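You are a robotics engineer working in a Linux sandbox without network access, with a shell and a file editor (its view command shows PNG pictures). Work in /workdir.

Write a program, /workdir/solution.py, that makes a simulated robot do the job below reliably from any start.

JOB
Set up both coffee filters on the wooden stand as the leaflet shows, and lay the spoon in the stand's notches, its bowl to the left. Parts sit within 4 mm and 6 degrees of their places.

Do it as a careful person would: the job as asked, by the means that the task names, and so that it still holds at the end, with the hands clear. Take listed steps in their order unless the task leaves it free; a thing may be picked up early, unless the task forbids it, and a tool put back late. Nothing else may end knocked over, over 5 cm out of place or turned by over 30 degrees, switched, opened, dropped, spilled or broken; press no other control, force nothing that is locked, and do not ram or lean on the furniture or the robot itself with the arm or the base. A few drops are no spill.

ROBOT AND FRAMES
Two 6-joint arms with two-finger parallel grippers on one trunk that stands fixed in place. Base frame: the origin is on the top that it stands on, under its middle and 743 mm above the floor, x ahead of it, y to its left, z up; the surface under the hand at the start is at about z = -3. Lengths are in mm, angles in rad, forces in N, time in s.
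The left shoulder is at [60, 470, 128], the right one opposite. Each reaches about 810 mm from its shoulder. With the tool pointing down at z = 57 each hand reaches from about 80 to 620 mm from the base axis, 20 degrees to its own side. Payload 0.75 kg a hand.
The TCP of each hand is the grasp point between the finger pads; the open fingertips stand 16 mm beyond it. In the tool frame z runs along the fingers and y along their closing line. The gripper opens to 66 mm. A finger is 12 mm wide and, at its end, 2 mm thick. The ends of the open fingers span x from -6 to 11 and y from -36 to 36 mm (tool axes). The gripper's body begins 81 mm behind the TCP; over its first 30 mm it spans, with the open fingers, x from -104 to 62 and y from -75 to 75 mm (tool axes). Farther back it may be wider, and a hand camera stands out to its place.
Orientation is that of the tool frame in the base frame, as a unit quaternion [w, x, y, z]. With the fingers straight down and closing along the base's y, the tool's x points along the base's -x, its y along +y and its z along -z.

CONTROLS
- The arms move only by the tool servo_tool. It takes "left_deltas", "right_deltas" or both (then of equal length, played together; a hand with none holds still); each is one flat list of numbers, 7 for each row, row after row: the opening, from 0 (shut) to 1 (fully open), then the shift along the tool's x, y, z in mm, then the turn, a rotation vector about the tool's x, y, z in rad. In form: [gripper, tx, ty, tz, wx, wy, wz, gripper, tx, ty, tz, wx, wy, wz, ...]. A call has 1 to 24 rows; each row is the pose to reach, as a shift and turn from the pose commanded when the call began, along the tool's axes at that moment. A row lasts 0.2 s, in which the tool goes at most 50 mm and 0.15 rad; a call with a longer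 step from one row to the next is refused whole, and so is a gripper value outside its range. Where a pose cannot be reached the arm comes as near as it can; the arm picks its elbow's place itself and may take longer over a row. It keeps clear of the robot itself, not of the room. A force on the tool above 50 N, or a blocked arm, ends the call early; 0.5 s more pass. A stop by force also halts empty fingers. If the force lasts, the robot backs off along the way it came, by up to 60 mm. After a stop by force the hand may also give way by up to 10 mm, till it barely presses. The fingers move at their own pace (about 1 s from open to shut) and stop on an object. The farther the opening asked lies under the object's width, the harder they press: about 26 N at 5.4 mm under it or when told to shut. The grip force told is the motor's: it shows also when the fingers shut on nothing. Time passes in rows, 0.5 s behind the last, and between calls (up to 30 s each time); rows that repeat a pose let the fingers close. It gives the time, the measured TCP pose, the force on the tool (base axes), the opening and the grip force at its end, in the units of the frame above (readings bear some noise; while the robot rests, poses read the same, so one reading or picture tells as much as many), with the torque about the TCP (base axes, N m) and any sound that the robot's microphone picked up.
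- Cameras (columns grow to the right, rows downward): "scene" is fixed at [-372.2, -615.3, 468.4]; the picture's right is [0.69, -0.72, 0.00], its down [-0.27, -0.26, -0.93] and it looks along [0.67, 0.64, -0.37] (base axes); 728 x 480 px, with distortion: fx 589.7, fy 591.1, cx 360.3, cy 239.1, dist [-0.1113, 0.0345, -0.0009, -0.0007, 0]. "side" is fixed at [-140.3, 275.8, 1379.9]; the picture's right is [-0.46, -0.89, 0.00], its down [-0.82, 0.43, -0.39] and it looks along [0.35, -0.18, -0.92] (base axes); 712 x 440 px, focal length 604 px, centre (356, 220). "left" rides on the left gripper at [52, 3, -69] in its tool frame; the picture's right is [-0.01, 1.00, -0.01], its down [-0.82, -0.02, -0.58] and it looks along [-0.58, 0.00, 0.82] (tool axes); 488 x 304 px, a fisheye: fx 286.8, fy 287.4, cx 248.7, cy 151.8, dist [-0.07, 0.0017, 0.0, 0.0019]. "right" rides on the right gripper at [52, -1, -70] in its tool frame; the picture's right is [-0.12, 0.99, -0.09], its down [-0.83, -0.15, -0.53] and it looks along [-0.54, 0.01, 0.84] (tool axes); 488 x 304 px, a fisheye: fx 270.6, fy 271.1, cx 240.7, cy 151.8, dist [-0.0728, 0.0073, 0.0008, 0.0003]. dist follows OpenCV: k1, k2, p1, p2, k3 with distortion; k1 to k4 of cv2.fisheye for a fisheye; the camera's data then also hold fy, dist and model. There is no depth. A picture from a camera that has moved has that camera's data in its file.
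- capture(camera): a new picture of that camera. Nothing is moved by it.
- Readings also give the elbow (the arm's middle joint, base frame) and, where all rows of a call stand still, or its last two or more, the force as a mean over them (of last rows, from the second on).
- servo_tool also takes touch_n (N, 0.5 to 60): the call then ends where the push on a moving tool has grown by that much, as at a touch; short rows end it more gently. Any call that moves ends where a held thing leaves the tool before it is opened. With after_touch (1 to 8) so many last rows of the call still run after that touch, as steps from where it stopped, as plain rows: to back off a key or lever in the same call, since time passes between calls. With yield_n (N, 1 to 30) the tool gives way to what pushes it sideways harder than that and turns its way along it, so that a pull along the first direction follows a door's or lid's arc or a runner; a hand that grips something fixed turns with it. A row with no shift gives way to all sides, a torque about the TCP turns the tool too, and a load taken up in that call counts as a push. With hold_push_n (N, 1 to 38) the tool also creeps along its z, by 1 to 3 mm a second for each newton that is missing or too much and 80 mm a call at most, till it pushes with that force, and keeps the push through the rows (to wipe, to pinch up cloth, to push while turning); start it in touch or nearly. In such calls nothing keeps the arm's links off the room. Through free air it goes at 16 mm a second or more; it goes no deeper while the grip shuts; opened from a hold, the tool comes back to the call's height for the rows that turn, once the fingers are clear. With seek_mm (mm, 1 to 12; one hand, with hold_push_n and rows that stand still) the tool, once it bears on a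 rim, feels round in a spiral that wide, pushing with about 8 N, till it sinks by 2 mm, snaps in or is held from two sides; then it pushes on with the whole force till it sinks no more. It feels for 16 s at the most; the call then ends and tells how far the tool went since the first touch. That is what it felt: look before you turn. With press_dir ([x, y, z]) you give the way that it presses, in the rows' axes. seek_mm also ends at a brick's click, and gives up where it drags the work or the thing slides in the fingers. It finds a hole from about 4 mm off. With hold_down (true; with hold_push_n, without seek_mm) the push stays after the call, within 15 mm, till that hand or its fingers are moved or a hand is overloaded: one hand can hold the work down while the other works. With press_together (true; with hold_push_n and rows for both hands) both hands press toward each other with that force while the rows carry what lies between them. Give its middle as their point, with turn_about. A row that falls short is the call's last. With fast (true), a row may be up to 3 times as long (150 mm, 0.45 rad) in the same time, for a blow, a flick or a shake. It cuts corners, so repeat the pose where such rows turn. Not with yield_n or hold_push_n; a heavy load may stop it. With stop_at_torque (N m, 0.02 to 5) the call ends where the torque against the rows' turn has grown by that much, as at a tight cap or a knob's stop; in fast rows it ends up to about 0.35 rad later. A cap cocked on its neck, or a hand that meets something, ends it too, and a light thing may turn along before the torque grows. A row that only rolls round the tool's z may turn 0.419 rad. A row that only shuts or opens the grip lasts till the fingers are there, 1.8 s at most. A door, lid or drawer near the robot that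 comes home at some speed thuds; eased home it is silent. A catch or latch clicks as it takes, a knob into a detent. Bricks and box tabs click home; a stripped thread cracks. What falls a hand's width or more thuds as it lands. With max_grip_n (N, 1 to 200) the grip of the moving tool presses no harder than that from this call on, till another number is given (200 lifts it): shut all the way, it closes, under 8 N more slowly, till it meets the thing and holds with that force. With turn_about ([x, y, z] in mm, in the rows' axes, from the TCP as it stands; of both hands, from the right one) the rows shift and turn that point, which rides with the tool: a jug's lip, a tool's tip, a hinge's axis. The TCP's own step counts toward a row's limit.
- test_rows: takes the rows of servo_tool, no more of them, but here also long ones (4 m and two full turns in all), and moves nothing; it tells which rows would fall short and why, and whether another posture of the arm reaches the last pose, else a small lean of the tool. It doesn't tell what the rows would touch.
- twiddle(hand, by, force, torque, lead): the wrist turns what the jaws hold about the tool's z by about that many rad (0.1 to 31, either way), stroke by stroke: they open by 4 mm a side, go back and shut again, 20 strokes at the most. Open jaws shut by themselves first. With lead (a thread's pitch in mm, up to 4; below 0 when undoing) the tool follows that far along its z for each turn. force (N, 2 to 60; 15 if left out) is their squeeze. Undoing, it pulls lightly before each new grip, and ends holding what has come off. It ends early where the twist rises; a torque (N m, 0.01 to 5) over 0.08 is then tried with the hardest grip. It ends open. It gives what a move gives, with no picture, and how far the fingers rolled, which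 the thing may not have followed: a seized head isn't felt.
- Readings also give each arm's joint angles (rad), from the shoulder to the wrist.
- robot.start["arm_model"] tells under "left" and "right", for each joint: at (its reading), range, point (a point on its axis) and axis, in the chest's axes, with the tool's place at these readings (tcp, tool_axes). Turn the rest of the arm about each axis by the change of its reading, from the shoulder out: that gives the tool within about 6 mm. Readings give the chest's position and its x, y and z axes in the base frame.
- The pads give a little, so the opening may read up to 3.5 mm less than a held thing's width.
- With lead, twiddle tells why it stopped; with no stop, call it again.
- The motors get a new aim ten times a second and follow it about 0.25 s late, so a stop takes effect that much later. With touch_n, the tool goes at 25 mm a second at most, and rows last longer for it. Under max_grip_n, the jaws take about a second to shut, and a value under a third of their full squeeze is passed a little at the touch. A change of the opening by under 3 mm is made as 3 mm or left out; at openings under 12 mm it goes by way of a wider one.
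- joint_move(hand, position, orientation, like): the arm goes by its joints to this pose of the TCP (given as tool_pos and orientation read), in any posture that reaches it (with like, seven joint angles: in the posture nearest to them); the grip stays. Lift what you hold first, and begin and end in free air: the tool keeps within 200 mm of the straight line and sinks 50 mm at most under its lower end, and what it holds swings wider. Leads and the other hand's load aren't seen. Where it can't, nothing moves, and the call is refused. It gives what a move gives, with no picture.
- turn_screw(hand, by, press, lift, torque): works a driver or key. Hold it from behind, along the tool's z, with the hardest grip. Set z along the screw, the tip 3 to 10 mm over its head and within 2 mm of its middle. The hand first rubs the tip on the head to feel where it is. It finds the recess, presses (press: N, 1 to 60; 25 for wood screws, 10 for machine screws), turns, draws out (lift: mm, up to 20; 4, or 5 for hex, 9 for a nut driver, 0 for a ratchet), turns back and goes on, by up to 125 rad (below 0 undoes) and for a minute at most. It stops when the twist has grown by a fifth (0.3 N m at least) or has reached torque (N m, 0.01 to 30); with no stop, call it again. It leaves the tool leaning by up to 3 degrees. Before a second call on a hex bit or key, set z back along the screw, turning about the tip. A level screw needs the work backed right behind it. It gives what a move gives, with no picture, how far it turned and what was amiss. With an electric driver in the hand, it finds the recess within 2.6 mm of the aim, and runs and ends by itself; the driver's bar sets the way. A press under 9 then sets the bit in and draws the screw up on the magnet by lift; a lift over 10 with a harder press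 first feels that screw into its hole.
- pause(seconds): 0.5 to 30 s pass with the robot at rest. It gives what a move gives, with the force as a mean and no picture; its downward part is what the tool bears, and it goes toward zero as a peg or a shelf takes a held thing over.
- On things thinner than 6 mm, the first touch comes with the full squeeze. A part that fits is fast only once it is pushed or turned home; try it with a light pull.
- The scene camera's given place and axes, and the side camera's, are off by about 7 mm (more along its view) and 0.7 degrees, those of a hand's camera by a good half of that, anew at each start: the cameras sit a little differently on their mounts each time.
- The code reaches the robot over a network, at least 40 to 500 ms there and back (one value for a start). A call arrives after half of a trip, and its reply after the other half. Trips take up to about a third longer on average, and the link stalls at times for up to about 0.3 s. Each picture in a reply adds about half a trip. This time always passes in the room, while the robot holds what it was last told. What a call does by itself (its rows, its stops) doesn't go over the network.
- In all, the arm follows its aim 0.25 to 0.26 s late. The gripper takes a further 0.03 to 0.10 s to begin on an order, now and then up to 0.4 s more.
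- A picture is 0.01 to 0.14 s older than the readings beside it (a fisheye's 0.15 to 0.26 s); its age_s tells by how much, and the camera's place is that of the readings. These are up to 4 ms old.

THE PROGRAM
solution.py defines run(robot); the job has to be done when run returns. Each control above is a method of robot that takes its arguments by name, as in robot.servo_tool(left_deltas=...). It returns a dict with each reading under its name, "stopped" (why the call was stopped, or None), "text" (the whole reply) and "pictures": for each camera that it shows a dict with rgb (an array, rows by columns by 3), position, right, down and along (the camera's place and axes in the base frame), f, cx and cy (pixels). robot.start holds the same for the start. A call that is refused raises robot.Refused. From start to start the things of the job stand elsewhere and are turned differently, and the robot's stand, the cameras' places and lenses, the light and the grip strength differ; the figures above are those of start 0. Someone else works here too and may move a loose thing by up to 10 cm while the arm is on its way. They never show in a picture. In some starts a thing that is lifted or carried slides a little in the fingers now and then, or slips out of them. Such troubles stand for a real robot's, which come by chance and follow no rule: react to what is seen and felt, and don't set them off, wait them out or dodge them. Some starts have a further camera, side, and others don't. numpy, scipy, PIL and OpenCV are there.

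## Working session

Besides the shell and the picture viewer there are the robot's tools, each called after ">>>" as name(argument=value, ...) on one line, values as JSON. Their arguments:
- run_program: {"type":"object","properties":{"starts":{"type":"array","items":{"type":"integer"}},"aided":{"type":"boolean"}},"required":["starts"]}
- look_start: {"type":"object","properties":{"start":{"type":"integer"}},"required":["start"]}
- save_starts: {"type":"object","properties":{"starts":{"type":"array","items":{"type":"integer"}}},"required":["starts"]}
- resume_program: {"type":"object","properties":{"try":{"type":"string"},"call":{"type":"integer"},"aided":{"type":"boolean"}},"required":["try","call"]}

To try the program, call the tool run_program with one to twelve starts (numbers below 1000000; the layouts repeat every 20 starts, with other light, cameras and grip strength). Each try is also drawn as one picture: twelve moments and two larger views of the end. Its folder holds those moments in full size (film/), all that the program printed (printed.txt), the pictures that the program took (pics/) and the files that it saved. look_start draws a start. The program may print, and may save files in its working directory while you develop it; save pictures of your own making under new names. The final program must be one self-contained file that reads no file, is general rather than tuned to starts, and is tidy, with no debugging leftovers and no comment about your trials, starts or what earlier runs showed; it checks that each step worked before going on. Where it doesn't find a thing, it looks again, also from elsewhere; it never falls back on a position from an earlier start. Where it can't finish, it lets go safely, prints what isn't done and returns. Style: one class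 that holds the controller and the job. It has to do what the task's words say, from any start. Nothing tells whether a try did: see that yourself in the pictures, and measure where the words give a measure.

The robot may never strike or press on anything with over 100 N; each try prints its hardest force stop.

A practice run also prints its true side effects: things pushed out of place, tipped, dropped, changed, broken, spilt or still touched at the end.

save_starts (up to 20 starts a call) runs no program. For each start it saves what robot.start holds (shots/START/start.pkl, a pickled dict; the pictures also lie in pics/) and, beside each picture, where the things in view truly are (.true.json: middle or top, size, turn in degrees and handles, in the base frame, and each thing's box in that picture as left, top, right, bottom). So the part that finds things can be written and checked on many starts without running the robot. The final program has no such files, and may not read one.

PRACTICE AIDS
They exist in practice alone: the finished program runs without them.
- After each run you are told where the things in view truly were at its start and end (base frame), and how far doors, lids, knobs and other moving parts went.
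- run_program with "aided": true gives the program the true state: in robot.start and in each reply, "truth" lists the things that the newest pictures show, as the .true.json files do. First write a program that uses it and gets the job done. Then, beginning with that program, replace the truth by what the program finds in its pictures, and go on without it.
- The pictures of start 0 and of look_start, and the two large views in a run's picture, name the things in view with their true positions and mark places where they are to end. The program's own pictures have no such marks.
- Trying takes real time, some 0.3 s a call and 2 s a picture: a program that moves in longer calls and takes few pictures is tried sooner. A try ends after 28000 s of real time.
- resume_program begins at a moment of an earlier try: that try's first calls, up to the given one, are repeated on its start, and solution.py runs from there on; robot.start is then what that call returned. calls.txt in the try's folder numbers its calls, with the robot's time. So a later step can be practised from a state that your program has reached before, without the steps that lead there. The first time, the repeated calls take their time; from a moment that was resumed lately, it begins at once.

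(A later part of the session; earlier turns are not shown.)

```bash
cd /workdir && cat src/30_fit.py
```

```text
# ---------------------------------------------------------------- shapes of the things
# A shape gives the edges that an eye sees, as rows of a point and a direction in the
# thing's own frame. That frame lies in the middle of the thing's underside.

def line(start, end, count, trim=0.1):
    start, end = np.array(start, float), np.array(end, float)
    share = np.linspace(trim, 1 - trim, count)[:, None]
    return np.c_[start + share * (end - start), np.tile(unit(end - start), (count, 1))]


def ring(eye, radius, height, count=48, facing=0, outside=None, inside=None):
    """A level circle: all of it, its near or far half, or what shows past another circle."""
    angle = np.arange(count) * 2 * np.pi / count
    outward = np.c_[np.cos(angle), np.sin(angle), 0 * angle]
    points = radius * outward + height * Z
    sight = unit(eye - points)
    seen = facing * (sight * outward).sum(1) >= 0.02 * abs(facing)
    for other, sign in ((outside, 1), (inside, -1)):
        if other:
            passing = points + sight * (other[1] - height) / np.maximum(sight[:, 2:], 0.01)
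            seen &= sign * (norm(passing[:, :2], axis=1) - other[0]) > 1
    return np.c_[points, np.cross(Z, outward)][seen]


def flanks(eye, low_radius, low, high_radius, high, count):
    """The two outlines of an upright cone."""
    radius = low_radius + (high_radius - low_radius) * (eye[2] - low) / (high - low)
    if radius > 0.8 * norm(eye[:2]):
        return np.zeros((0, 6))
    angles = bearing(eye) + np.array([-1, 1]) * np.arccos(radius / norm(eye[:2]))
    return np.vstack([line(low_radius * way + low * Z, high_radius * way + high * Z, count, 0.15)
                      for way in np.c_[np.cos(angles), np.sin(angles), [0, 0]]])


def unhidden(eye, edges, boxes):
    sight = eye - edges[:, :3] + 1e-9
    seen = np.ones(len(edges), bool)
    for low, high in np.array(boxes, float):
        passing = np.stack([low + 0.15 - edges[:, :3], high - 0.15 - edges[:, :3]]) / sight
        seen &= passing.max(0).min(1) < np.maximum(passing.min(0).max(1), 0)
    return edges[seen]


def glass_shape(eye):
    return [ring(eye, 29, 72, 40), ring(eye, 26.8, 72, 40), ring(eye, 24, 0, facing=1),
            flanks(eye, 24, 0, 29, 72, 10), ring(eye, 23.3, 22.7, 96), ring(eye, 22.1, 9, 32, facing=1)]


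def plate_shape(eye):
    return [ring(eye, 41, 7.5, 96, outside=(30, 19)), ring(eye, 30, 19, 28), ring(eye, 28.3, 19, 28),
            ring(eye, 30, 8.3, 28, facing=1), ring(eye, 28.3, 9, 28, inside=(28.3, 19))]


def cup_shape(eye):
    return [ring(eye, 24.9, 56), ring(eye, 27, 55.7), ring(eye, 26.5, 0, facing=1),
            flanks(eye, 26.5, 0, 26.5, 56, 10), ring(eye, 24.6, 19, inside=(24.9, 56))]


def disc_shape(eye):
    return [ring(eye, 22.55, 3, outside=(8, 25)), ring(eye, 5.2, 32, 24),
            ring(eye, 5.85, 20.4, 16, facing=1, outside=(4.6, 26)), flanks(eye, 6.1, 23, 6.1, 30, 3)]


def lid_shape(eye):
    return [ring(eye, 29.5, 8.8, 64, outside=(9, 21)), ring(eye, 7.75, 24, 20, facing=-1),
            ring(eye, 7.5, 12.7, 20, facing=1), flanks(eye, 7.75, 14, 7.75, 23, 3)]


def stand_shape(eye):
    edges = [line((-110, v, z), (110, v, z), 30, 0.02)
             for v, z in ((-65, 0), (-65, 10), (-22, 10), (-22, 16), (65, 16), (65, 0))]
    for u in (-110, 110):
        edges += [line((u, -65, 0), (u, 65, 0), 20), line((u, -65, 10), (u, -22, 10), 8),
                  line((u, -22, 16), (u, 65, 16), 14)]
    boxes = [((-110, -65, 0), (110, 65, 10)), ((-110, -22, 0), (110, 65, 16))]
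    for u in (-4, 54):
        boxes += [((u - 5, near, 0), (u + 5, far, top))
                  for near, far, top in ((-59, -35, 17.5), (-59, -56, 23.5), (-38, -35, 23.5))]
        for side in (-1, 1):
            edges += [line((u + 5 * side, -59, 10), (u + 5 * side, -35, 10), 6)]
            edges += [line((u - 5, 12 * side - 47, z), (u + 5, 12 * side - 47, z), 3, 0.2)
                      for z in (10, 23.5)]
    recesses = [circle + np.r_[middle, 0, 0, 0] for middle in RECESSES * (X + Y)
                for circle in (ring(eye - middle, 26, 16, 40), ring(eye - middle, 26, 10, 40, inside=(24.5, 16)))]
    return [unhidden(eye, np.vstack(edges), boxes), *recesses]


def bar_outline(eye, start, end, half, rounding, count):
    """The two long outlines of a square bar with rounded edges that runs along x."""
    edges = []
    for side in (-1, 1):
        corner = np.zeros(3)
        for _ in range(2):
            outward = side * unit(np.cross(X, eye - start - corner))
            corner = np.sign(outward) * (half - rounding) + rounding * outward
        edges.append(line(start + corner, end + corner, count, 0.07))
    return edges


def spoon_shape(eye):
    bowl = ring(eye, 1, 5.9, 28) * (15.3, 10.6, 1, 15.3, 10.6, 1)
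    ends = [line((x, -3.5, z), (x, 3.5, z), 7, 0) for x, z in product((-39.4, 39.4), (0.4, 9.6))
            if z > 5 or unit(eye - x * X)[0] * np.sign(x) > 0.15]
    return [*bar_outline(eye, (-40, 0, 5), (40, 0, 5), 4.85, 1.3, 24), *ends,
            *bar_outline(eye, (-62, 0, 5.2), (-43, 0, 5.2), 1.3, 1.3, 6),
            np.c_[bowl[:, :3] - 79.7 * X, unit(bowl[:, 3:])]]


def leaflet_shape(eye):
    return [line((side, 0, 0), (side, 0, 300), 40, 0.03) for side in (-210, 210)]


def finger_shape(eye):
    return [line(np.multiply(start, (1, side, 1)) - FINGERTIP, np.multiply(end, (1, side, 1)) - FINGERTIP,
                 count, 1.2 / count)
            for side in (-1, 1)
            for start, end, count in (((7.8, 35.4, 16), (15.5, 54.6, -25), 16),
                                      ((7.8, 33.15, 16), (-1.8, 33.15, 16), 5),
                                      ((-1.8, 33.15, 16), (-20.2, 38.95, -25), 16))]


def tube(inner, outer, low, high):
    return 0, 0, 0, 0, inner or -outer, outer, low, high


def block(x, y, half_length, half_width, low, high):
    rounding = min(4, half_length, half_width)
    return x, y, half_length - rounding, half_width - rounding, -rounding, rounding, low, high


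def kind(name, shape, solids, **traits):
    solids = np.array(solids, float)
    angles = (np.arange(12) + 0.5) * 30 * DEG
    hull = np.array([(*(solid[:2] + np.sign(way) * solid[2:4] + way * solid[5]), z) for solid in solids
                     for way in np.c_[np.cos(angles), np.sin(angles)] for z in solid[6:]])
    return Record(name=name, shape=shape, solids=solids, hull=hull, **traits)


# middle: height of most edges; clarity: usual agreement of its edges with a picture;
# grip: where the fingertips hold it; width: how wide it is there; gape: opening to take it;
# rests: its height over the part beneath; sink: how deep it goes into that part.
STAND = kind("stand", stand_shape,
             [block(0, 0, 111, 66, 0, 10), block(0, 21.5, 111, 44, 0, 16),
              block(-4, -47, 5, 12, 0, 23.5), block(54, -47, 5, 12, 0, 23.5)],
             round=False, middle=10, clarity=0.78, grip=(-4, -47, 12), width=24, gape=34, sink=0)
GLASS = kind("glass", glass_shape, [tube(0, 26, 0, 25), tube(23.5, 27.5, 25, 50), tube(25.5, 29, 50, 72)],
             round=True, middle=45, clarity=0.57, grip=(0, 0, 58), width=56, gape=72, rests=0, sink=6)
PLATE = kind("plate", plate_shape, [tube(0, 25, 0, 9), tube(0, 41, 6, 8.5), tube(28.3, 30, 8, 19)],
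             round=True, middle=12, clarity=0.78, grip=(0, 29.2, 11.5), width=1.7, gape=24, rests=66, sink=6)
CUP = kind("cup", cup_shape, [tube(0, 26.5, 0, 19), tube(24.8, 27, 0, 56)],
           round=True, middle=45, clarity=0.73, grip=(0, 0, 42), width=53, gape=72, rests=9, sink=10)
DISC = kind("press disc", disc_shape, [tube(0, 22.5, 0, 2), tube(0, 3, 0, 19), tube(0, 6, 19, 32)],
            round=True, middle=5, clarity=0.82, grip=(0, 0, 24.5), width=12, gape=21, rests=19, sink=37)
LID = kind("lid", lid_shape, [tube(0, 23, 0, 12), tube(0, 29.5, 6, 10), tube(0, 8, 12, 25)],
           round=True, middle=10, clarity=0.87, grip=(0, 0, 16), width=16, gape=36, rests=31, sink=6)
SPOON = kind("spoon", spoon_shape,
             [block(0, 0, 40, 5, 0, 10), block(-52, 0, 14, 2, 4, 8), block(-80, 0, 15, 10, 3, 8)],
             round=False, middle=5, clarity=0.75, grip=(-8, 0, 2.5), width=10, gape=28, sink=6)
LEAFLET = kind("leaflet", leaflet_shape, [block(0, 60, 212, 66, -20, 310)])
SPOON_REST = kind("spoon rest", None, [block(0, 0, 45, 16, -13, -9), block(-29, 0, 5, 12, -13, 6),
                                       block(29, 0, 5, 12, -13, 6)])
ROOM = kind("table and wall", None, [block(0, 0, 1500, 1500, -100, -1), block(0, 300, 1500, 100, 0, 1000)])
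TRUNK = kind("trunk", None, [tube(0, 66, -20, 60), tube(0, 48, 60, 110), tube(0, 32, 110, 700)])
SHOULDER = kind("shoulder", None, [block(-50, 0, 162, 110, -20, 0), tube(0, 106, 0, 16), tube(0, 80, 0, 180)])
STACK = [GLASS, PLATE, CUP, DISC, LID]


def clearance(thing, points):
    """How far the points are from the thing; below zero inside it."""
    local = transform(inv(thing.frame), points)[..., None, :] / thing.scale
    solids = thing.kind.solids
    radius = norm(np.maximum(np.abs(local[..., :2] - solids[:, :2]) - solids[:, 2:4], 0), axis=-1)
    aside = np.maximum(solids[:, 4] - radius, radius - solids[:, 5])
    above = np.maximum(solids[:, 6] - local[..., 2], local[..., 2] - solids[:, 7])
    gaps = np.hypot(np.maximum(aside, 0), np.maximum(above, 0)) + np.minimum(np.maximum(aside, above), 0)
    return gaps.min(-1) * thing.scale


def gap_to(things, points):
    """How near each set of points comes to the things, up to 25 mm."""
    gaps = np.full(points.shape[:-1], 25.0)
    x, y, z = np.moveaxis(points, -1, 0).copy()
    for thing in things:
        hull = transform(thing.frame, thing.scale * thing.kind.hull)
        low, high = hull.min(0) - 27, hull.max(0) + 27
        near = (x > low[0]) & (x < high[0]) & (y > low[1]) & (y < high[1]) & (z < high[2])
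        gaps[near] = np.minimum(gaps[near], clearance(thing, points[near]))
    return gaps.min(-1)


def middle_of(thing):
    return thing.frame[:3, 3] + thing.frame[:3, 2] * thing.kind.middle * thing.scale


def changed(record, **changes):
    return Record(**{**vars(record), **changes})


# ---------------------------------------------------------------- fitting shapes to pictures

def find_edges(tone, pixels, normals, reach):
    """How far along each normal the strongest edge lies, and its contrast."""
    steps = np.arange(-reach - 1, reach + 1.01, 0.25)
    track, along = pixels[:, None] + normals[:, None] * steps[:, None], normals[:, None, ::-1] * (1, -1)
    profile = sum(sample(tone, track + k * along, cv2.INTER_CUBIC) for k in (-1, 0, 1)) / 3
    slope = norm(profile[:, 6:] ** 2 - profile[:, :-6] ** 2, axis=2) / (2 * profile.mean((1, 2))[:, None] + 0.01)
    best = slope[:, 1:-1].argmax(1) + 1
    before, peak, after = (slope[np.arange(len(best)), best + k] for k in (-1, 0, 1))
    true_peak = (peak >= before) & (peak >= after)
    between = 0.125 * (before - after) / np.minimum(before - 2 * peak + after, -1e-9)
    return steps[best + 3] + between * true_peak, peak * true_peak


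def drawn_edges(view, thing):
    """The thing's edges that a view should show: points, pixels and normals in the picture."""
    eye = (inv(thing.frame) @ view.camera)[:3, 3] / thing.scale
    edges = np.vstack(thing.kind.shape(eye))
    points = transform(thing.frame, thing.scale * edges[:, :3])
    pixels, ahead = project(view.lens, view.camera,
                            np.stack([points, points + 0.1 * edges[:, 3:] @ thing.frame[:3, :3].T]))
    seen = sample(view.free, pixels[None], cv2.INTER_NEAREST)[0] > 0
    if view.hiders:
        sight = unit(view.camera[:3, 3] - points)[:, None] * np.arange(4, 130, 4)[:, None]
        seen &= gap_to(view.hiders, points[:, None] + sight) > 0.7
    return points[seen], pixels[seen], unit(ahead - pixels)[seen, ::-1] * (1, -1)


def fit(thing, views, spread, reaches, wobble=VIEW_SPREAD):
    """The thing, moved onto its edges in the views.

    spread tells how far it may turn, shift and grow; wobble how far each camera may be off.
    """
    start, thing = thing, Record(**vars(thing))
    change = np.zeros(7)
    for reach in reaches:
        normal, pull = np.diag(1 / np.square(spread)), -change / np.square(spread)
        for view in views:
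            points, pixels, normals = drawn_edges(view, thing)
            if len(points) < 12:
                continue
            offsets, contrast = find_edges(view.tone, pixels, normals, reach)
            weights = (np.minimum(contrast / 0.06, 1) / (1 + (3 * offsets / reach) ** 2) / max(0.5, reach / 3)) ** 2
            shifted = project(view.lens, view.camera, points[:, None] + 0.01 * np.eye(3))
            slopes = ((shifted - pixels[:, None]) * normals[:, None]).sum(2) / 0.01
            levers = points - thing.frame[:3, 3]
            rows = np.c_[np.cross(levers, slopes), slopes, (levers * slopes).sum(1),
                         np.cross(points - view.camera[:3, 3], slopes), slopes, offsets]
            sums = rows.T @ (rows * weights[:, None])
            sums -= sums[:, 7:13] @ np.linalg.solve(sums[7:13, 7:13] + np.diag(1 / wobble ** 2), sums[7:13])
            normal, pull = normal + sums[:7, :7], pull + sums[:7, 13]
        change += np.linalg.solve(normal, pull)
        thing.frame = about(start.frame[:3, 3], pose(change[:3], change[3:6])) @ start.frame
        thing.scale = start.scale * (1 + change[6])
    return thing
```

```bash
cd /workdir && cat src/35_find.py src/40_cal.py
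```

```text
def agreement(thing, views, blur=0.0, motions=np.eye(4)[None]):
    """How well the thing's edges, under each motion, run along edges of the views (1 at best)."""
    total, count = np.zeros(len(motions)), 0
    for view in views:
        points, _, normals = drawn_edges(view, thing)
        if len(points) < 12:
            continue
        every = 2 if blur else 1
        sigma = blur / PIXEL / norm(points.mean(0) - view.camera[:3, 3])
        field = cv2.GaussianBlur(view.field, (0, 0), sigma) if blur else view.field
        pixels = project(view.lens, view.camera, transform(motions, points[::every]))
        total += (sample(field, pixels) * -doubled(normals[::every])).sum((1, 2))
        count += pixels.shape[1]
    return total / max(count, 40)


def search(thing, views, spread, tries=200):
    """The best of many poses round the thing's, drawn ever closer to the better ones."""
    random, blur = np.random.default_rng(0), max(spread[3:6].max() / 3, 0.7)
    changes, best = np.zeros((1, 7)), thing
    for share in (1, 0.5, 0.3, 0.15):
        changes = np.r_[changes, random.choice(changes, tries) + share * spread * random.normal(size=(tries, 7))]
        rigid = about(middle_of(thing), pose(changes[:, :3], changes[:, 3:6])) @ thing.frame
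        scales = thing.scale * (1 + changes[:, 6])
        grown = rigid.copy()
        grown[:, :3, :3] *= (scales / best.scale)[:, None, None]
        order = np.argsort(-agreement(best, views, blur * share ** 0.5, grown @ inv(best.frame)))
        best, changes = changed(thing, frame=rigid[order[0]], scale=scales[order[0]]), changes[order[:12]]
    return best


def views_of(thing, views, count=7):
    """The views that show most of the thing, and from nearest."""
    worth = np.array([len(drawn_edges(view, thing)[0]) / norm(middle_of(thing) - view.camera[:3, 3]) ** 2
                      for view in views])
    return [views[n] for n in np.argsort(-worth)[:count] if worth[n] > 0]


# ---------------------------------------------------------------- finding things on the table

def level_field(views, height):
    """The edges on which the views agree at this height, as seen from above."""
    cells = [8 * np.arange(count // 8) + 3.5 for count in MAP_SIZE]
    flat = np.stack(np.meshgrid(*cells), -1) * MAP_CELL + MAP_CORNER
    points = np.dstack([flat, np.full(flat.shape[:2], height)])
    total, weights = 0, 0.3
    for view in views:
        sight = view.camera[:3, 3] - points
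        pixels = cv2.resize(project(view.lens, view.camera, points).astype(np.float32), MAP_SIZE)
        weight = unit(sight)[..., 2] ** 2 * np.minimum(1, 350 / norm(sight, axis=2))
        weight = cv2.resize(weight.astype(np.float32), MAP_SIZE) * sample(view.free, pixels)
        total, weights = total + edge_field(sample(view.tone, pixels)) * weight[..., None], weights + weight
    field = cv2.GaussianBlur(total / weights[..., None], (0, 0), 1)
    return fft.fft2(field[..., 0] + 1j * field[..., 1])


def likely_places(sort, levels, floors, scales, count):
    """Where the edges, seen from above, look most like a thing of this sort."""
    eyes = 300 * np.array([(0.5, 0.1, 1), (-0.1, 0.5, 1), (-0.5, -0.1, 1), (0.1, -0.5, 1)])
    edges = np.vstack([part for eye in eyes for part in sort.shape(eye)])
    versions = list(product([0] if sort.round else np.arange(0, 360, 6) * DEG, floors, scales))
    best, chosen = np.full(MAP_SIZE[::-1], -1.0), np.zeros(MAP_SIZE[::-1], int)
    for n, (yaw, floor, scale) in enumerate(versions):
        points = transform(pose(yaw * Z, floor * Z), scale * edges[:, :3])
        ways = doubled(transform(pose(yaw * Z), edges[:, 3:])) @ (1, 1j)
        cells, heights, spectrum = np.round(points / MAP_CELL).astype(int), 6 * np.round(points[:, 2] / 6), 0
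        for height in np.unique(heights[np.abs(ways) > 0.5]):
            pattern, here = np.zeros(best.shape, np.complex64), heights == height
            np.add.at(pattern, (cells[here, 1], cells[here, 0]), ways[here])
            spectrum = spectrum + levels(height) * fft.fft2(pattern).conj()
        score = fft.ifft2(spectrum).real / len(edges)
        chosen[score > best], best = n, np.maximum(best, score)
    peaks = np.argwhere(best == ndimage.maximum_filter(best, 15))
    places = []
    for row, column in sorted(peaks, key=lambda peak: -best[tuple(peak)])[:count]:
        yaw, floor, scale = versions[chosen[row, column]]
        frame = pose(yaw * Z, np.r_[MAP_CORNER + MAP_CELL * np.array([column, row]), floor])
        places.append(Record(kind=sort, frame=frame, scale=scale))
        places[-1].first = best[row, column]  #DEV
    return places


def doubt(tilt=0.0, yaw=0.0, aside=0.0, height=0.0, size=0.0):
    """How far a thing may be off, in degrees, mm and as a share of its size."""
    return np.array([tilt * DEG, tilt * DEG, yaw * DEG, aside, aside, height, size]) + 1e-6


def pin_down(guesses, views, spread):
    """The thing where the views show it near one of the guesses, with how like itself it looks."""
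    best, views = changed(guesses[0], likeness=0.0), views_of(guesses[0], views)
    if best.kind.round:
        spread = spread * [1, 1, 1e-4, 1, 1, 1, 1]
    for guess in guesses if views else ():
        found = fit(search(guess, views, spread), views, spread, (3, 2.5, 2, 1.5, 1.2))
        found.likeness = agreement(found, views)[0] / found.kind.clarity
        best = found if found.likeness > best.likeness else best
    return best


def tilts(thing, angle):
    """The thing as it stands, and leaning to six sides."""
    turns = [angle * DEG * (np.cos(way) * X + np.sin(way) * Y) for way in np.arange(6) * 60 * DEG]
    return [thing] + [changed(thing, frame=frame) for frame in about(middle_of(thing), pose(turns)) @ thing.frame]


def find_stand(views):
    levels = cache(lambda height: level_field(views, height))
    found = [pin_down([place, changed(place, frame=place.frame @ pose(np.pi * Z))], views, doubt(0, 2, 3, 4, 0.02))
             for place in likely_places(STAND, levels, [4], [0.95, 1, 1.05], 3)]
    return max(found, key=lambda stand: stand.likeness)


def find_parts(wanted, views, stand, known, fixtures, least):
    """Parts of the wanted sorts that the views show, apart from the known things."""
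    def is_new(thing, others):
        return all(norm((middle_of(thing) - middle_of(other))[:2]) > 35 for other in others)

    def is_missing(sort, others):
        return sum(other.kind is sort for other in others) < sum(other is sort for other in wanted)

    levels = cache(lambda height: level_field(views, height))
    places, found, parts = [], [], []
    for sort in (sort for sort in STACK + [SPOON] if is_missing(sort, [])):
        floors = stand.frame[2, 3] + np.array([-9, 0, 14] if sort.round else [0, 13])
        likely = likely_places(sort, levels, floors, [stand.scale], 16 if sort.round else 4)
        places += enumerate(place for place in likely if gap_to(fixtures, middle_of(place)[None] + 15 * Z) > 0)
    # A glass's faint edges fit other round things too, so glasses are looked for last.
    for _, place in sorted(places, key=lambda entry: (entry[1].kind is GLASS, entry[0])):
        sure = [part for part in found if part.likeness > 0.92]
        if is_new(place, known + sure) and (is_missing(place.kind, sure) or place.kind is GLASS):
            found.append(pin_down(tilts(place, 17), views, doubt(5, 0, 4, 4)) if place.kind.round
                         else pin_down([place], views, doubt(2, 3, 3, 3)))
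    find_parts.info = found  #DEV
    for part in sorted(found, key=lambda part: -part.likeness * (0.72 if part.kind is GLASS else 1)):
        if part.likeness > least and is_new(part, known + parts) and is_missing(part.kind, parts):
            parts.append(part)
    return parts


def find_leaflet(views, points, stand):
    """The leaflet's face: the plane of the printed features, then its outline."""
    table = stand.frame[2, 3] - BOARD
    points = points[(points[:, 0] > stand.frame[0, 3] + 70) & (points[:, 2] > table + 15) & (points[:, 2] < 280)]
    rows, weights = np.c_[np.ones(len(points)), points[:, 1], points[:, 2] - table], np.ones(len(points))
    for tolerance in np.geomspace(40, 3, 12):
        plane = np.linalg.lstsq(rows * weights[:, None], points[:, 0] * weights, rcond=None)[0]
        weights = 1 / (1 + ((rows @ plane - points[:, 0]) / tolerance) ** 2)
    middle = np.percentile(points[weights > 0.5, 1], [5, 95]).mean()
    along = unit(np.array([plane[1], 1, 0]))
    frame = pose(bearing(-along) * Z, (plane[0] + plane[1] * middle, middle, table)) @ pose(-np.arctan(plane[2]) * X)
    leaflet = Record(kind=LEAFLET, frame=frame, scale=1.0)
    shifts = pose(shift=np.arange(-80, 81, 2)[:, None] * along)
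    find_leaflet.info = agreement(leaflet, views, 2, shifts), np.arctan(plane[2]) / DEG, (weights > .5).mean()  #DEV
    return changed(leaflet, frame=shifts[agreement(leaflet, views, 2, shifts).argmax()] @ frame)


# ---------------------------------------------------------------- calibration

def fit_mount(arm, views):
    """Correct the camera's place on the hand by the outline of the open fingers."""
    tone = np.sqrt(np.mean([view.rgb for view in views], 0, np.float32) / 255)
    mean = Record(lens=views[0].lens, camera=arm.mount, tone=tone, hiders=[], free=np.ones(tone.shape[:2], np.uint8))
    fingers = Record(kind=Record(shape=finger_shape), frame=pose(shift=FINGERTIP), scale=1.0)
    fingers = fit(fingers, [mean], np.r_[[0.15 * DEG] * 3, 3, 3, 3, 1e-6],
                  (24, 20, 16, 12, 8, 6, 4, 3, 2, 2, 1.5, 1.5), VIEW_SPREAD / 100)
    arm.mount = pose(shift=FINGERTIP) @ inv(fingers.frame) @ arm.mount
    for view in views:
        mask_view(view)
        place_view(view)
    arm.window = views[0]


def match_features(views):
    """Features seen in three views or more, as view, feature and sight line of each sighting."""
    sift = cv2.SIFT_create(contrastThreshold=0.02, enable_precise_upscale=True)
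    rays, looks, pairs = [], [], []
    for view in views:
        marks, look = sift.detectAndCompute(cv2.cvtColor(view.rgb, cv2.COLOR_RGB2GRAY), view.free)
        look = np.ones((0, 128)) if look is None else look
        rays.append(sight_lines(view.lens, np.reshape([mark.pt for mark in marks], (-1, 2))))
        looks.append(np.sqrt(look / look.sum(1, keepdims=True)))
    first = np.cumsum([0] + [len(look) for look in looks])
    for i, j in combinations([n for n, look in enumerate(looks) if len(look) >= 12], 2):
        alike = looks[i] @ looks[j].T
        best, (second, nearest) = alike.argmax(1), 1 - np.partition(alike, -2)[:, -2:].T
        here = np.flatnonzero((nearest < 0.6 * second) & (alike.argmax(0)[best] == np.arange(len(best))))
        one, other = views[i].camera, views[j].camera
        skew = np.cross(rays[i][here] @ one[:3, :3].T, rays[j][best[here]] @ other[:3, :3].T)
        here = here[np.abs(skew @ unit((one - other)[:3, 3])) < 0.15]
        if len(here) >= 12:
            flat = [ray[:, :2] / ray[:, 2:] for ray in (rays[i][here], rays[j][best[here]])]
            agree = cv2.findEssentialMat(*flat, np.eye(3), cv2.RANSAC, 0.999, PIXEL)[1]
            if agree is not None and agree.sum() >= 12:
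                here = here[agree[:, 0] > 0]
                pairs.extend(zip(first[i] + here, first[j] + best[here]))
    links = sparse.coo_matrix((np.ones(len(pairs)), np.reshape(pairs, (-1, 2)).T), (first[-1],) * 2)
    feature = connected_components(links, directed=False)[1]
    keep = np.bincount(feature)[feature] >= 3
    return (np.repeat(np.arange(len(views)), np.diff(first))[keep],
            np.unique(feature[keep], return_inverse=True)[1], np.vstack(rays)[keep])


def camera_slopes(arms, views):
    """How each view's camera turns and shifts with each error of the arms."""
    slopes = np.zeros((len(views), 6, len(arms), len(ARM_SPREAD)))
    for a, arm in enumerate(arms):
        own = [n for n, view in enumerate(views) if view.arm is arm]
        joints = np.array([views[n].joints for n in own])
        cameras = tool_at(arm, joints) @ camera_on_tool(arm)
        for k, step in enumerate(1e-5 * np.eye(len(ARM_SPREAD))):
            varied = Record(**{**vars(arm), "errors": arm.errors + step})
            after = tool_at(varied, joints) @ camera_on_tool(varied)
            slopes[own, :, a, k] = np.c_[turn_of(after @ inv(cameras)), (after - cameras)[:, :3, 3]] / 1e-5
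    return slopes.reshape(6 * len(views), -1)


def block_rows(blocks, columns, count):
    """A sparse matrix with one block in each row of blocks."""
    shape = len(blocks) * blocks.shape[1], count * blocks.shape[2]
    return sparse.bsr_matrix((blocks, columns, np.arange(len(blocks) + 1)), shape).tocsr()


def calibrate(arms, views):
    """Find the arms' errors by bundle adjustment; give the room's points that were fixed well."""
    seen_in, feature, rays = match_features(views)
    count = feature.max() + 1
    gather = sparse.csr_matrix((np.ones(len(feature)), (feature, np.arange(len(feature)))))
    sideways = unit(np.cross(rays, Y))
    across = np.stack([sideways, np.cross(rays, sideways)], 1)
    spread = np.r_[np.tile(ARM_SPREAD, len(arms)), np.tile(VIEW_SPREAD, len(views))]
    errors = np.concatenate([arm.errors for arm in arms] + [np.zeros(6 * len(views))])
    weights, distance = np.ones(len(rays)), np.full(len(rays), 400.0)
    for tolerance in np.maximum(0.6, 30 * 0.72 ** np.arange(24)):
        cameras = np.array([about(view.camera[:3, 3], pose(wobble[:3], wobble[3:])) @ view.camera
                            for view, wobble in zip(views, errors[-6 * len(views):].reshape(-1, 6))])
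        eyes, planes = cameras[seen_in, :3, 3], across @ np.swapaxes(cameras[seen_in, :3, :3], 1, 2)
        ahead = np.cross(planes[:, 0], planes[:, 1])
        for _ in range(2):
            stiff = (np.swapaxes(planes, 1, 2) @ planes + 1e-5 * np.eye(3)) * (weights / distance ** 2)[:, None, None]
            total = (gather @ stiff.reshape(-1, 9)).reshape(-1, 3, 3)
            guesses = (stiff @ (eyes + distance[:, None] * ahead)[..., None])[..., 0]
            points = np.linalg.solve(total, (gather @ guesses)[..., None])[..., 0]
            sight = points[feature] - eyes
            distance = np.clip(norm(sight, axis=1), 120, 5000)
            misses = (planes @ unit(sight)[..., None])[..., 0] / PIXEL
            weights = (1 + (norm(misses, axis=1) / tolerance) ** 2) ** -1.5
        trust = np.sqrt(weights)[:, None] / max(0.35, tolerance / 3)
        by_point = (planes / PIXEL - misses[..., None] * unit(sight)[:, None]) * (trust / distance[:, None])[..., None]
        by_camera = np.concatenate([np.cross(by_point, sight[:, None]), -by_point], 2)
        looseness = inv((gather @ (np.swapaxes(by_point, 1, 2) @ by_point).reshape(-1, 9)).reshape(-1, 3, 3) + 1e-6 * np.eye(3))
        rows = sparse.hstack([block_rows(by_camera, seen_in, len(views)), (misses * trust).reshape(-1, 1)]).tocsr()
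        coupling = rows.T @ block_rows(by_point, feature, count)
        sums = (rows.T @ rows - coupling @ block_rows(looseness, np.arange(count), count) @ coupling.T).toarray()
        slopes = np.c_[camera_slopes(arms, views), np.eye(6 * len(views))]
        errors = errors - np.linalg.solve(slopes.T @ sums[:-1, :-1] @ slopes + np.diag(spread ** -2),
                                          slopes.T @ sums[:-1, -1] + errors / spread ** 2)
        for arm, found in zip(arms, errors[:-6 * len(views)].reshape(len(arms), -1)):
            arm.errors = found
        for view in views:
            place_view(view)
    calibrate.info = seen_in, norm(misses, axis=1), inv(slopes.T @ sums[:-1, :-1] @ slopes + np.diag(spread ** -2)), errors  #DEV
    return points[(np.trace(looseness, axis1=1, axis2=2) < 25) & (gather @ (weights > 0.3) >= 3)]
```

```bash
cd /workdir && cat src/50_plan.py
```

```text
# ---------------------------------------------------------------- planning

def hand_points(width):
    """Points all over the hand, in the tool's frame."""
    cuts = finger_corners(width)
    cuts = np.concatenate([cuts, (cuts[:, :3] + cuts[:, 1:4]) / 2], 1)
    parts = [cuts, (cuts[:, :, :2] + cuts[:, :, 2:]) / 2]
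    for box in HAND:
        parts.append(np.stack(np.meshgrid(*[np.linspace(a, b, (b - a) // 25 + 2) for a, b in box]), -1))
    return np.vstack([part.reshape(-1, 3) for part in parts])


def strain(arm, tools, rise):
    """How awkward each pose is for the arm, also that much higher; infinite out of reach."""
    tools = np.stack([tools, moved(tools, rise * Z)])
    joints, room = joints_for(arm, tools)
    cost = ((np.maximum(62 * DEG - joints[..., 2], 0) / (9 * DEG)) ** 2 + (joints[..., 3] / (25 * DEG)) ** 2
            + (joints[..., 5] / (150 * DEG)) ** 4)
    return np.where((room > 0.02) & (np.abs(to_polar(arm, tools)[..., 3]) < 172 * DEG), cost, np.inf).max(0)


def crowding(tools, width, things, wish=12.0, least=1.0):
    """How tight it is for the hand to come down to each pose; infinite where it would touch."""
    points = transform(tools, hand_points(width))
    gap = np.min([gap_to(things, points + rise * Z) for rise in (0, 7, 20, 45)], 0)
    return np.where(gap > least, 9 * np.maximum(1 - gap / wish, 0) ** 2, np.inf)


def grasps(part):
    """The ways to hold a part, as tool poses in its frame."""
    turns = (0, np.pi) if part.kind in (STAND, PLATE, SPOON) else (0,)
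    return np.array([pose(turn * Z, part.scale * np.array(part.kind.grip) + 3 * abs(np.sin(lean)) * Z)
                     @ pose(lean * Y) @ TOOL_DOWN @ pose(shift=-FINGERTIP)
                     for turn, lean in product(turns, np.arange(-35, 36, 7) * DEG)])


def open_width(part):
    return min(part.kind.gape, FULL_OPENING)


def release_width(part):
    return np.clip(part.scale * part.kind.width + (5.5 if part.kind in (DISC, SPOON) else 12), 13, FULL_OPENING)


def grip_depth(part):
    """How far the fingertips reach down past the part's top."""
    return (transform(part.frame, part.scale * part.kind.hull)[:, 2].max()
            - transform(part.frame, part.scale * part.kind.grip[2] * Z[None])[0, 2]
            + np.sin(tilt_of(part.frame)) * abs(part.kind.grip[1]))


def stances(part):
    """The turns that do a part no harm: a round one may face any way; the spoon may roll, and falls flat."""
    rolls = np.array([0, 8, 15, 20, 25, 30] if part.kind is SPOON else [0]) * DEG
    return HEADINGS if part.kind.round else about(5 * Z, pose(rolls[:, None] * X))


def pick_options(arm, part, holds, things):
    """For each hold the best tool pose to take the part, and its cost."""
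    tools = part.frame @ stances(part) @ holds[:, None]
    costs = (strain(arm, tools, grip_depth(part) + HOVER) + crowding(tools, open_width(part), things)
             + crowding(tools, open_width(part), [part], 2.5, 0.3) / 3 + 50 * np.abs(stances(part)[:, 2, 1]))
    return tools[np.arange(len(holds)), costs.argmin(1)], costs.min(1)


def place_options(arm, part, holds, seat, things, least=0.0):
    """For each hold the best pose of the part on its seat, and its cost; a load keeps its stance if it can."""
    frames = seat @ stances(part)
    tools = frames @ holds[:, None]
    costs = (strain(arm, tools, part.kind.sink + HOVER) + (1 + tools[..., 2, 2]) * 15
             + crowding(tools, release_width(part), things, 5 if part.kind is DISC else 8, least))
    costs -= 3 * bool(arm.load) * (norm(turn_of(tools @ inv(tool_at(arm, arm.joints))), axis=-1) < 7 * DEG)
    return frames[costs.argmin(1)], costs.min(1)


def squared(spoon, tool):
    """The spoon's pose once the flat pads have shut on its square handle."""
    local = inv(tool) @ spoon.frame
    middle = transform(local, spoon.scale * np.array([[spoon.kind.grip[0], 0, spoon.kind.middle]]))[0]
    turn = np.cross(local[:3, 1] * np.sign(local[1, 1]), Y)
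    return tool @ about(middle, pose(turn, -middle * Y)) @ local


def plan_move(arms, part, seat, things, leeway=0.0):
    """The arm and grasp that best take the part to the seat; no arm if it sits there already."""
    if sits(part, seat, leeway):
        return Record(arm=None, part=part, cost=-100)
    holds, plans = grasps(part), []
    for arm in arms:
        tools, costs = pick_options(arm, part, holds, things)
        if np.isfinite(costs).any():
            costs = costs + place_options(arm, part, holds, seat, things)[1]
        plans.append(Record(arm=arm, part=part, seat=seat, hold=inv(part.frame) @ tools[costs.argmin()],
                            cost=costs.min() + norm((seat - part.frame)[:2, 3]) / 100))
    return min(plans, key=lambda plan: plan.cost)


def viewpoint(arm, thing, things, like, unlike=()):
    """A tool pose for a close look at the thing: turned like one pose, and from elsewhere than some views."""
    leans = pose(np.arange(-36, 37, 12)[:, None] * DEG * Y)
    ahead = np.array([[15, 0, -80], [25, 0, -115], [35, 0, -160]]) * (1.6 if thing.kind is STAND else 1)
    tools = (pose(shift=middle_of(thing)) @ HEADINGS @ leans[:, None] @ TOOL_DOWN @ pose(shift=ahead)[:, None, None])
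    sight = (tools @ arm.mount)[..., :3, 3] - middle_of(thing)
    path = middle_of(thing) + sight[..., None, :] * np.linspace(0.3, 1, 8)[:, None]
    outline = transform(inv(tools @ arm.mount) @ thing.frame, thing.scale * thing.kind.hull)
    shown = sample(arm.window.free, project(arm.window.lens, np.eye(4), outline).reshape(-1, len(thing.kind.hull), 2))
    costs = (strain(arm, tools, 0) + crowding(tools, FULL_OPENING, things + [thing], 25, 10)
             + 10 * (1 - shown.mean(1).reshape(tools.shape[:-2]))
             + 8 * (1 - unit(sight)[..., 2]) + norm(sight, axis=-1) / 30 + 4 * (gap_to(things, path) < 8)
             + norm(turn_of(tools @ inv(like)), axis=-1) / 2)
    for view in unlike:
        costs += 12 * np.maximum(1 - norm(unit(sight) - unit(view.camera[:3, 3] - middle_of(thing)), axis=-1) / 0.8, 0)
    if not np.isfinite(costs.min()):
        raise RuntimeError(f"the {thing.kind.name} cannot be looked at")
    return tools[np.unravel_index(costs.argmin(), costs.shape)]


def sweep(arm, first, last, pull=0.0):
    """Joint angles round the shoulder between two tool poses, drawn in by pull and where the arm is short."""
    share = np.linspace(0, 1, 25)[:, None]
    polar = (1 - share) * to_polar(arm, first) + share * to_polar(arm, last)
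    polar[:, 1] -= pull * np.sin(np.pi * share[:, 0])
    wrist = from_polar(arm, polar)[:, :3] @ (0, 0, -200, 1) - arm.points[1]
    polar[:, 1] -= np.maximum(norm(wrist[:, :2], axis=1) - np.sqrt(np.maximum(594 ** 2 - wrist[:, 2] ** 2, 0)), 0)
    return np.clip(joints_for(arm, from_polar(arm, polar))[0], *arm.limits.T)


def plan_route(arm, goal, points, things):
    """Three legs, up, across and down, that keep the points clear of the things."""
    start, best, least = tool_at(arm, arm.joints), None, np.inf
    for lift, pull in sorted(product((0, 20, 45, 75, 110, 150), (0, 60, 130)), key=sum):
        if lift + pull >= least:
            break
        top = max(start[2, 3], goal[2, 3]) + lift
        high = [moved(tool, (top - tool[2, 3]) * Z) for tool in (start, goal)]
        legs = np.array([sweep(arm, start, high[0]), sweep(arm, *high, pull), sweep(arm, high[1], goal)])
        gaps = gap_to(things, transform(tool_at(arm, legs), points))
        cost = lift + pull + 2 * ((25 - gaps.min(1)) ** 2).sum() + 0.2 * ((25 - gaps[1]) ** 2).sum()
        if cost < least and min(gaps[0, -1], gaps[1:].min()) > 0 and np.abs(np.diff(legs, axis=1)).max() < 0.5:
            best, least = legs, cost
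    if best is None:
        raise RuntimeError("there is no free way for the hand")
    return best


def timed(arm, joints, pace):
    """Rows along a leg, easing in and out, at most pace mm a row."""
    tools = tool_at(arm, joints)
    stretch = np.abs(np.diff(joints[:, 2])) / np.sin(np.clip(joints[1:, 2] - 0.2, 0.2, np.pi / 2))
    steps = np.max([norm(np.diff(tools[:, :3, 3], axis=0), axis=1), 300 * stretch,
                    330 * norm(turn_of(tools[1:] @ inv(tools[:-1])), axis=1)], 0)
    gone = np.r_[0, np.cumsum(steps)]
    rows = int(np.ceil(gone[-1] / pace * np.pi / 2 + min(gone[-1] / 10, 2)))
    marks = gone[-1] * (1 - np.cos(np.linspace(0, np.pi, rows + 1)[1:])) / 2
    return np.transpose([np.interp(marks, gone, column) for column in joints.T])


def gate(arm, place, height):
    """The point at that height from which a swing of the shoulder alone comes down on the place."""
    outward = (place - arm.points[1]) * (X + Y)
    rise = place[2] - arm.points[1, 2] + np.array([height, 2])
    return place + height * Z + outward * np.diff(rise ** 2) / (2 * outward @ outward) * (height < 20)


def sits(part, seat, leeway):
    """Whether the part lies well on the seat."""
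    off = changed(part, frame=inv(seat) @ part.frame)
    axis = Z if part.kind.round else X
    return (norm(middle_of(off)[:2]) < leeway and abs(off.frame[2, 3]) < 3.5
            and norm(off.frame[:3, :3] @ axis - axis) < 4.5 * DEG and tilt_of(off.frame) < 15 * DEG)
```

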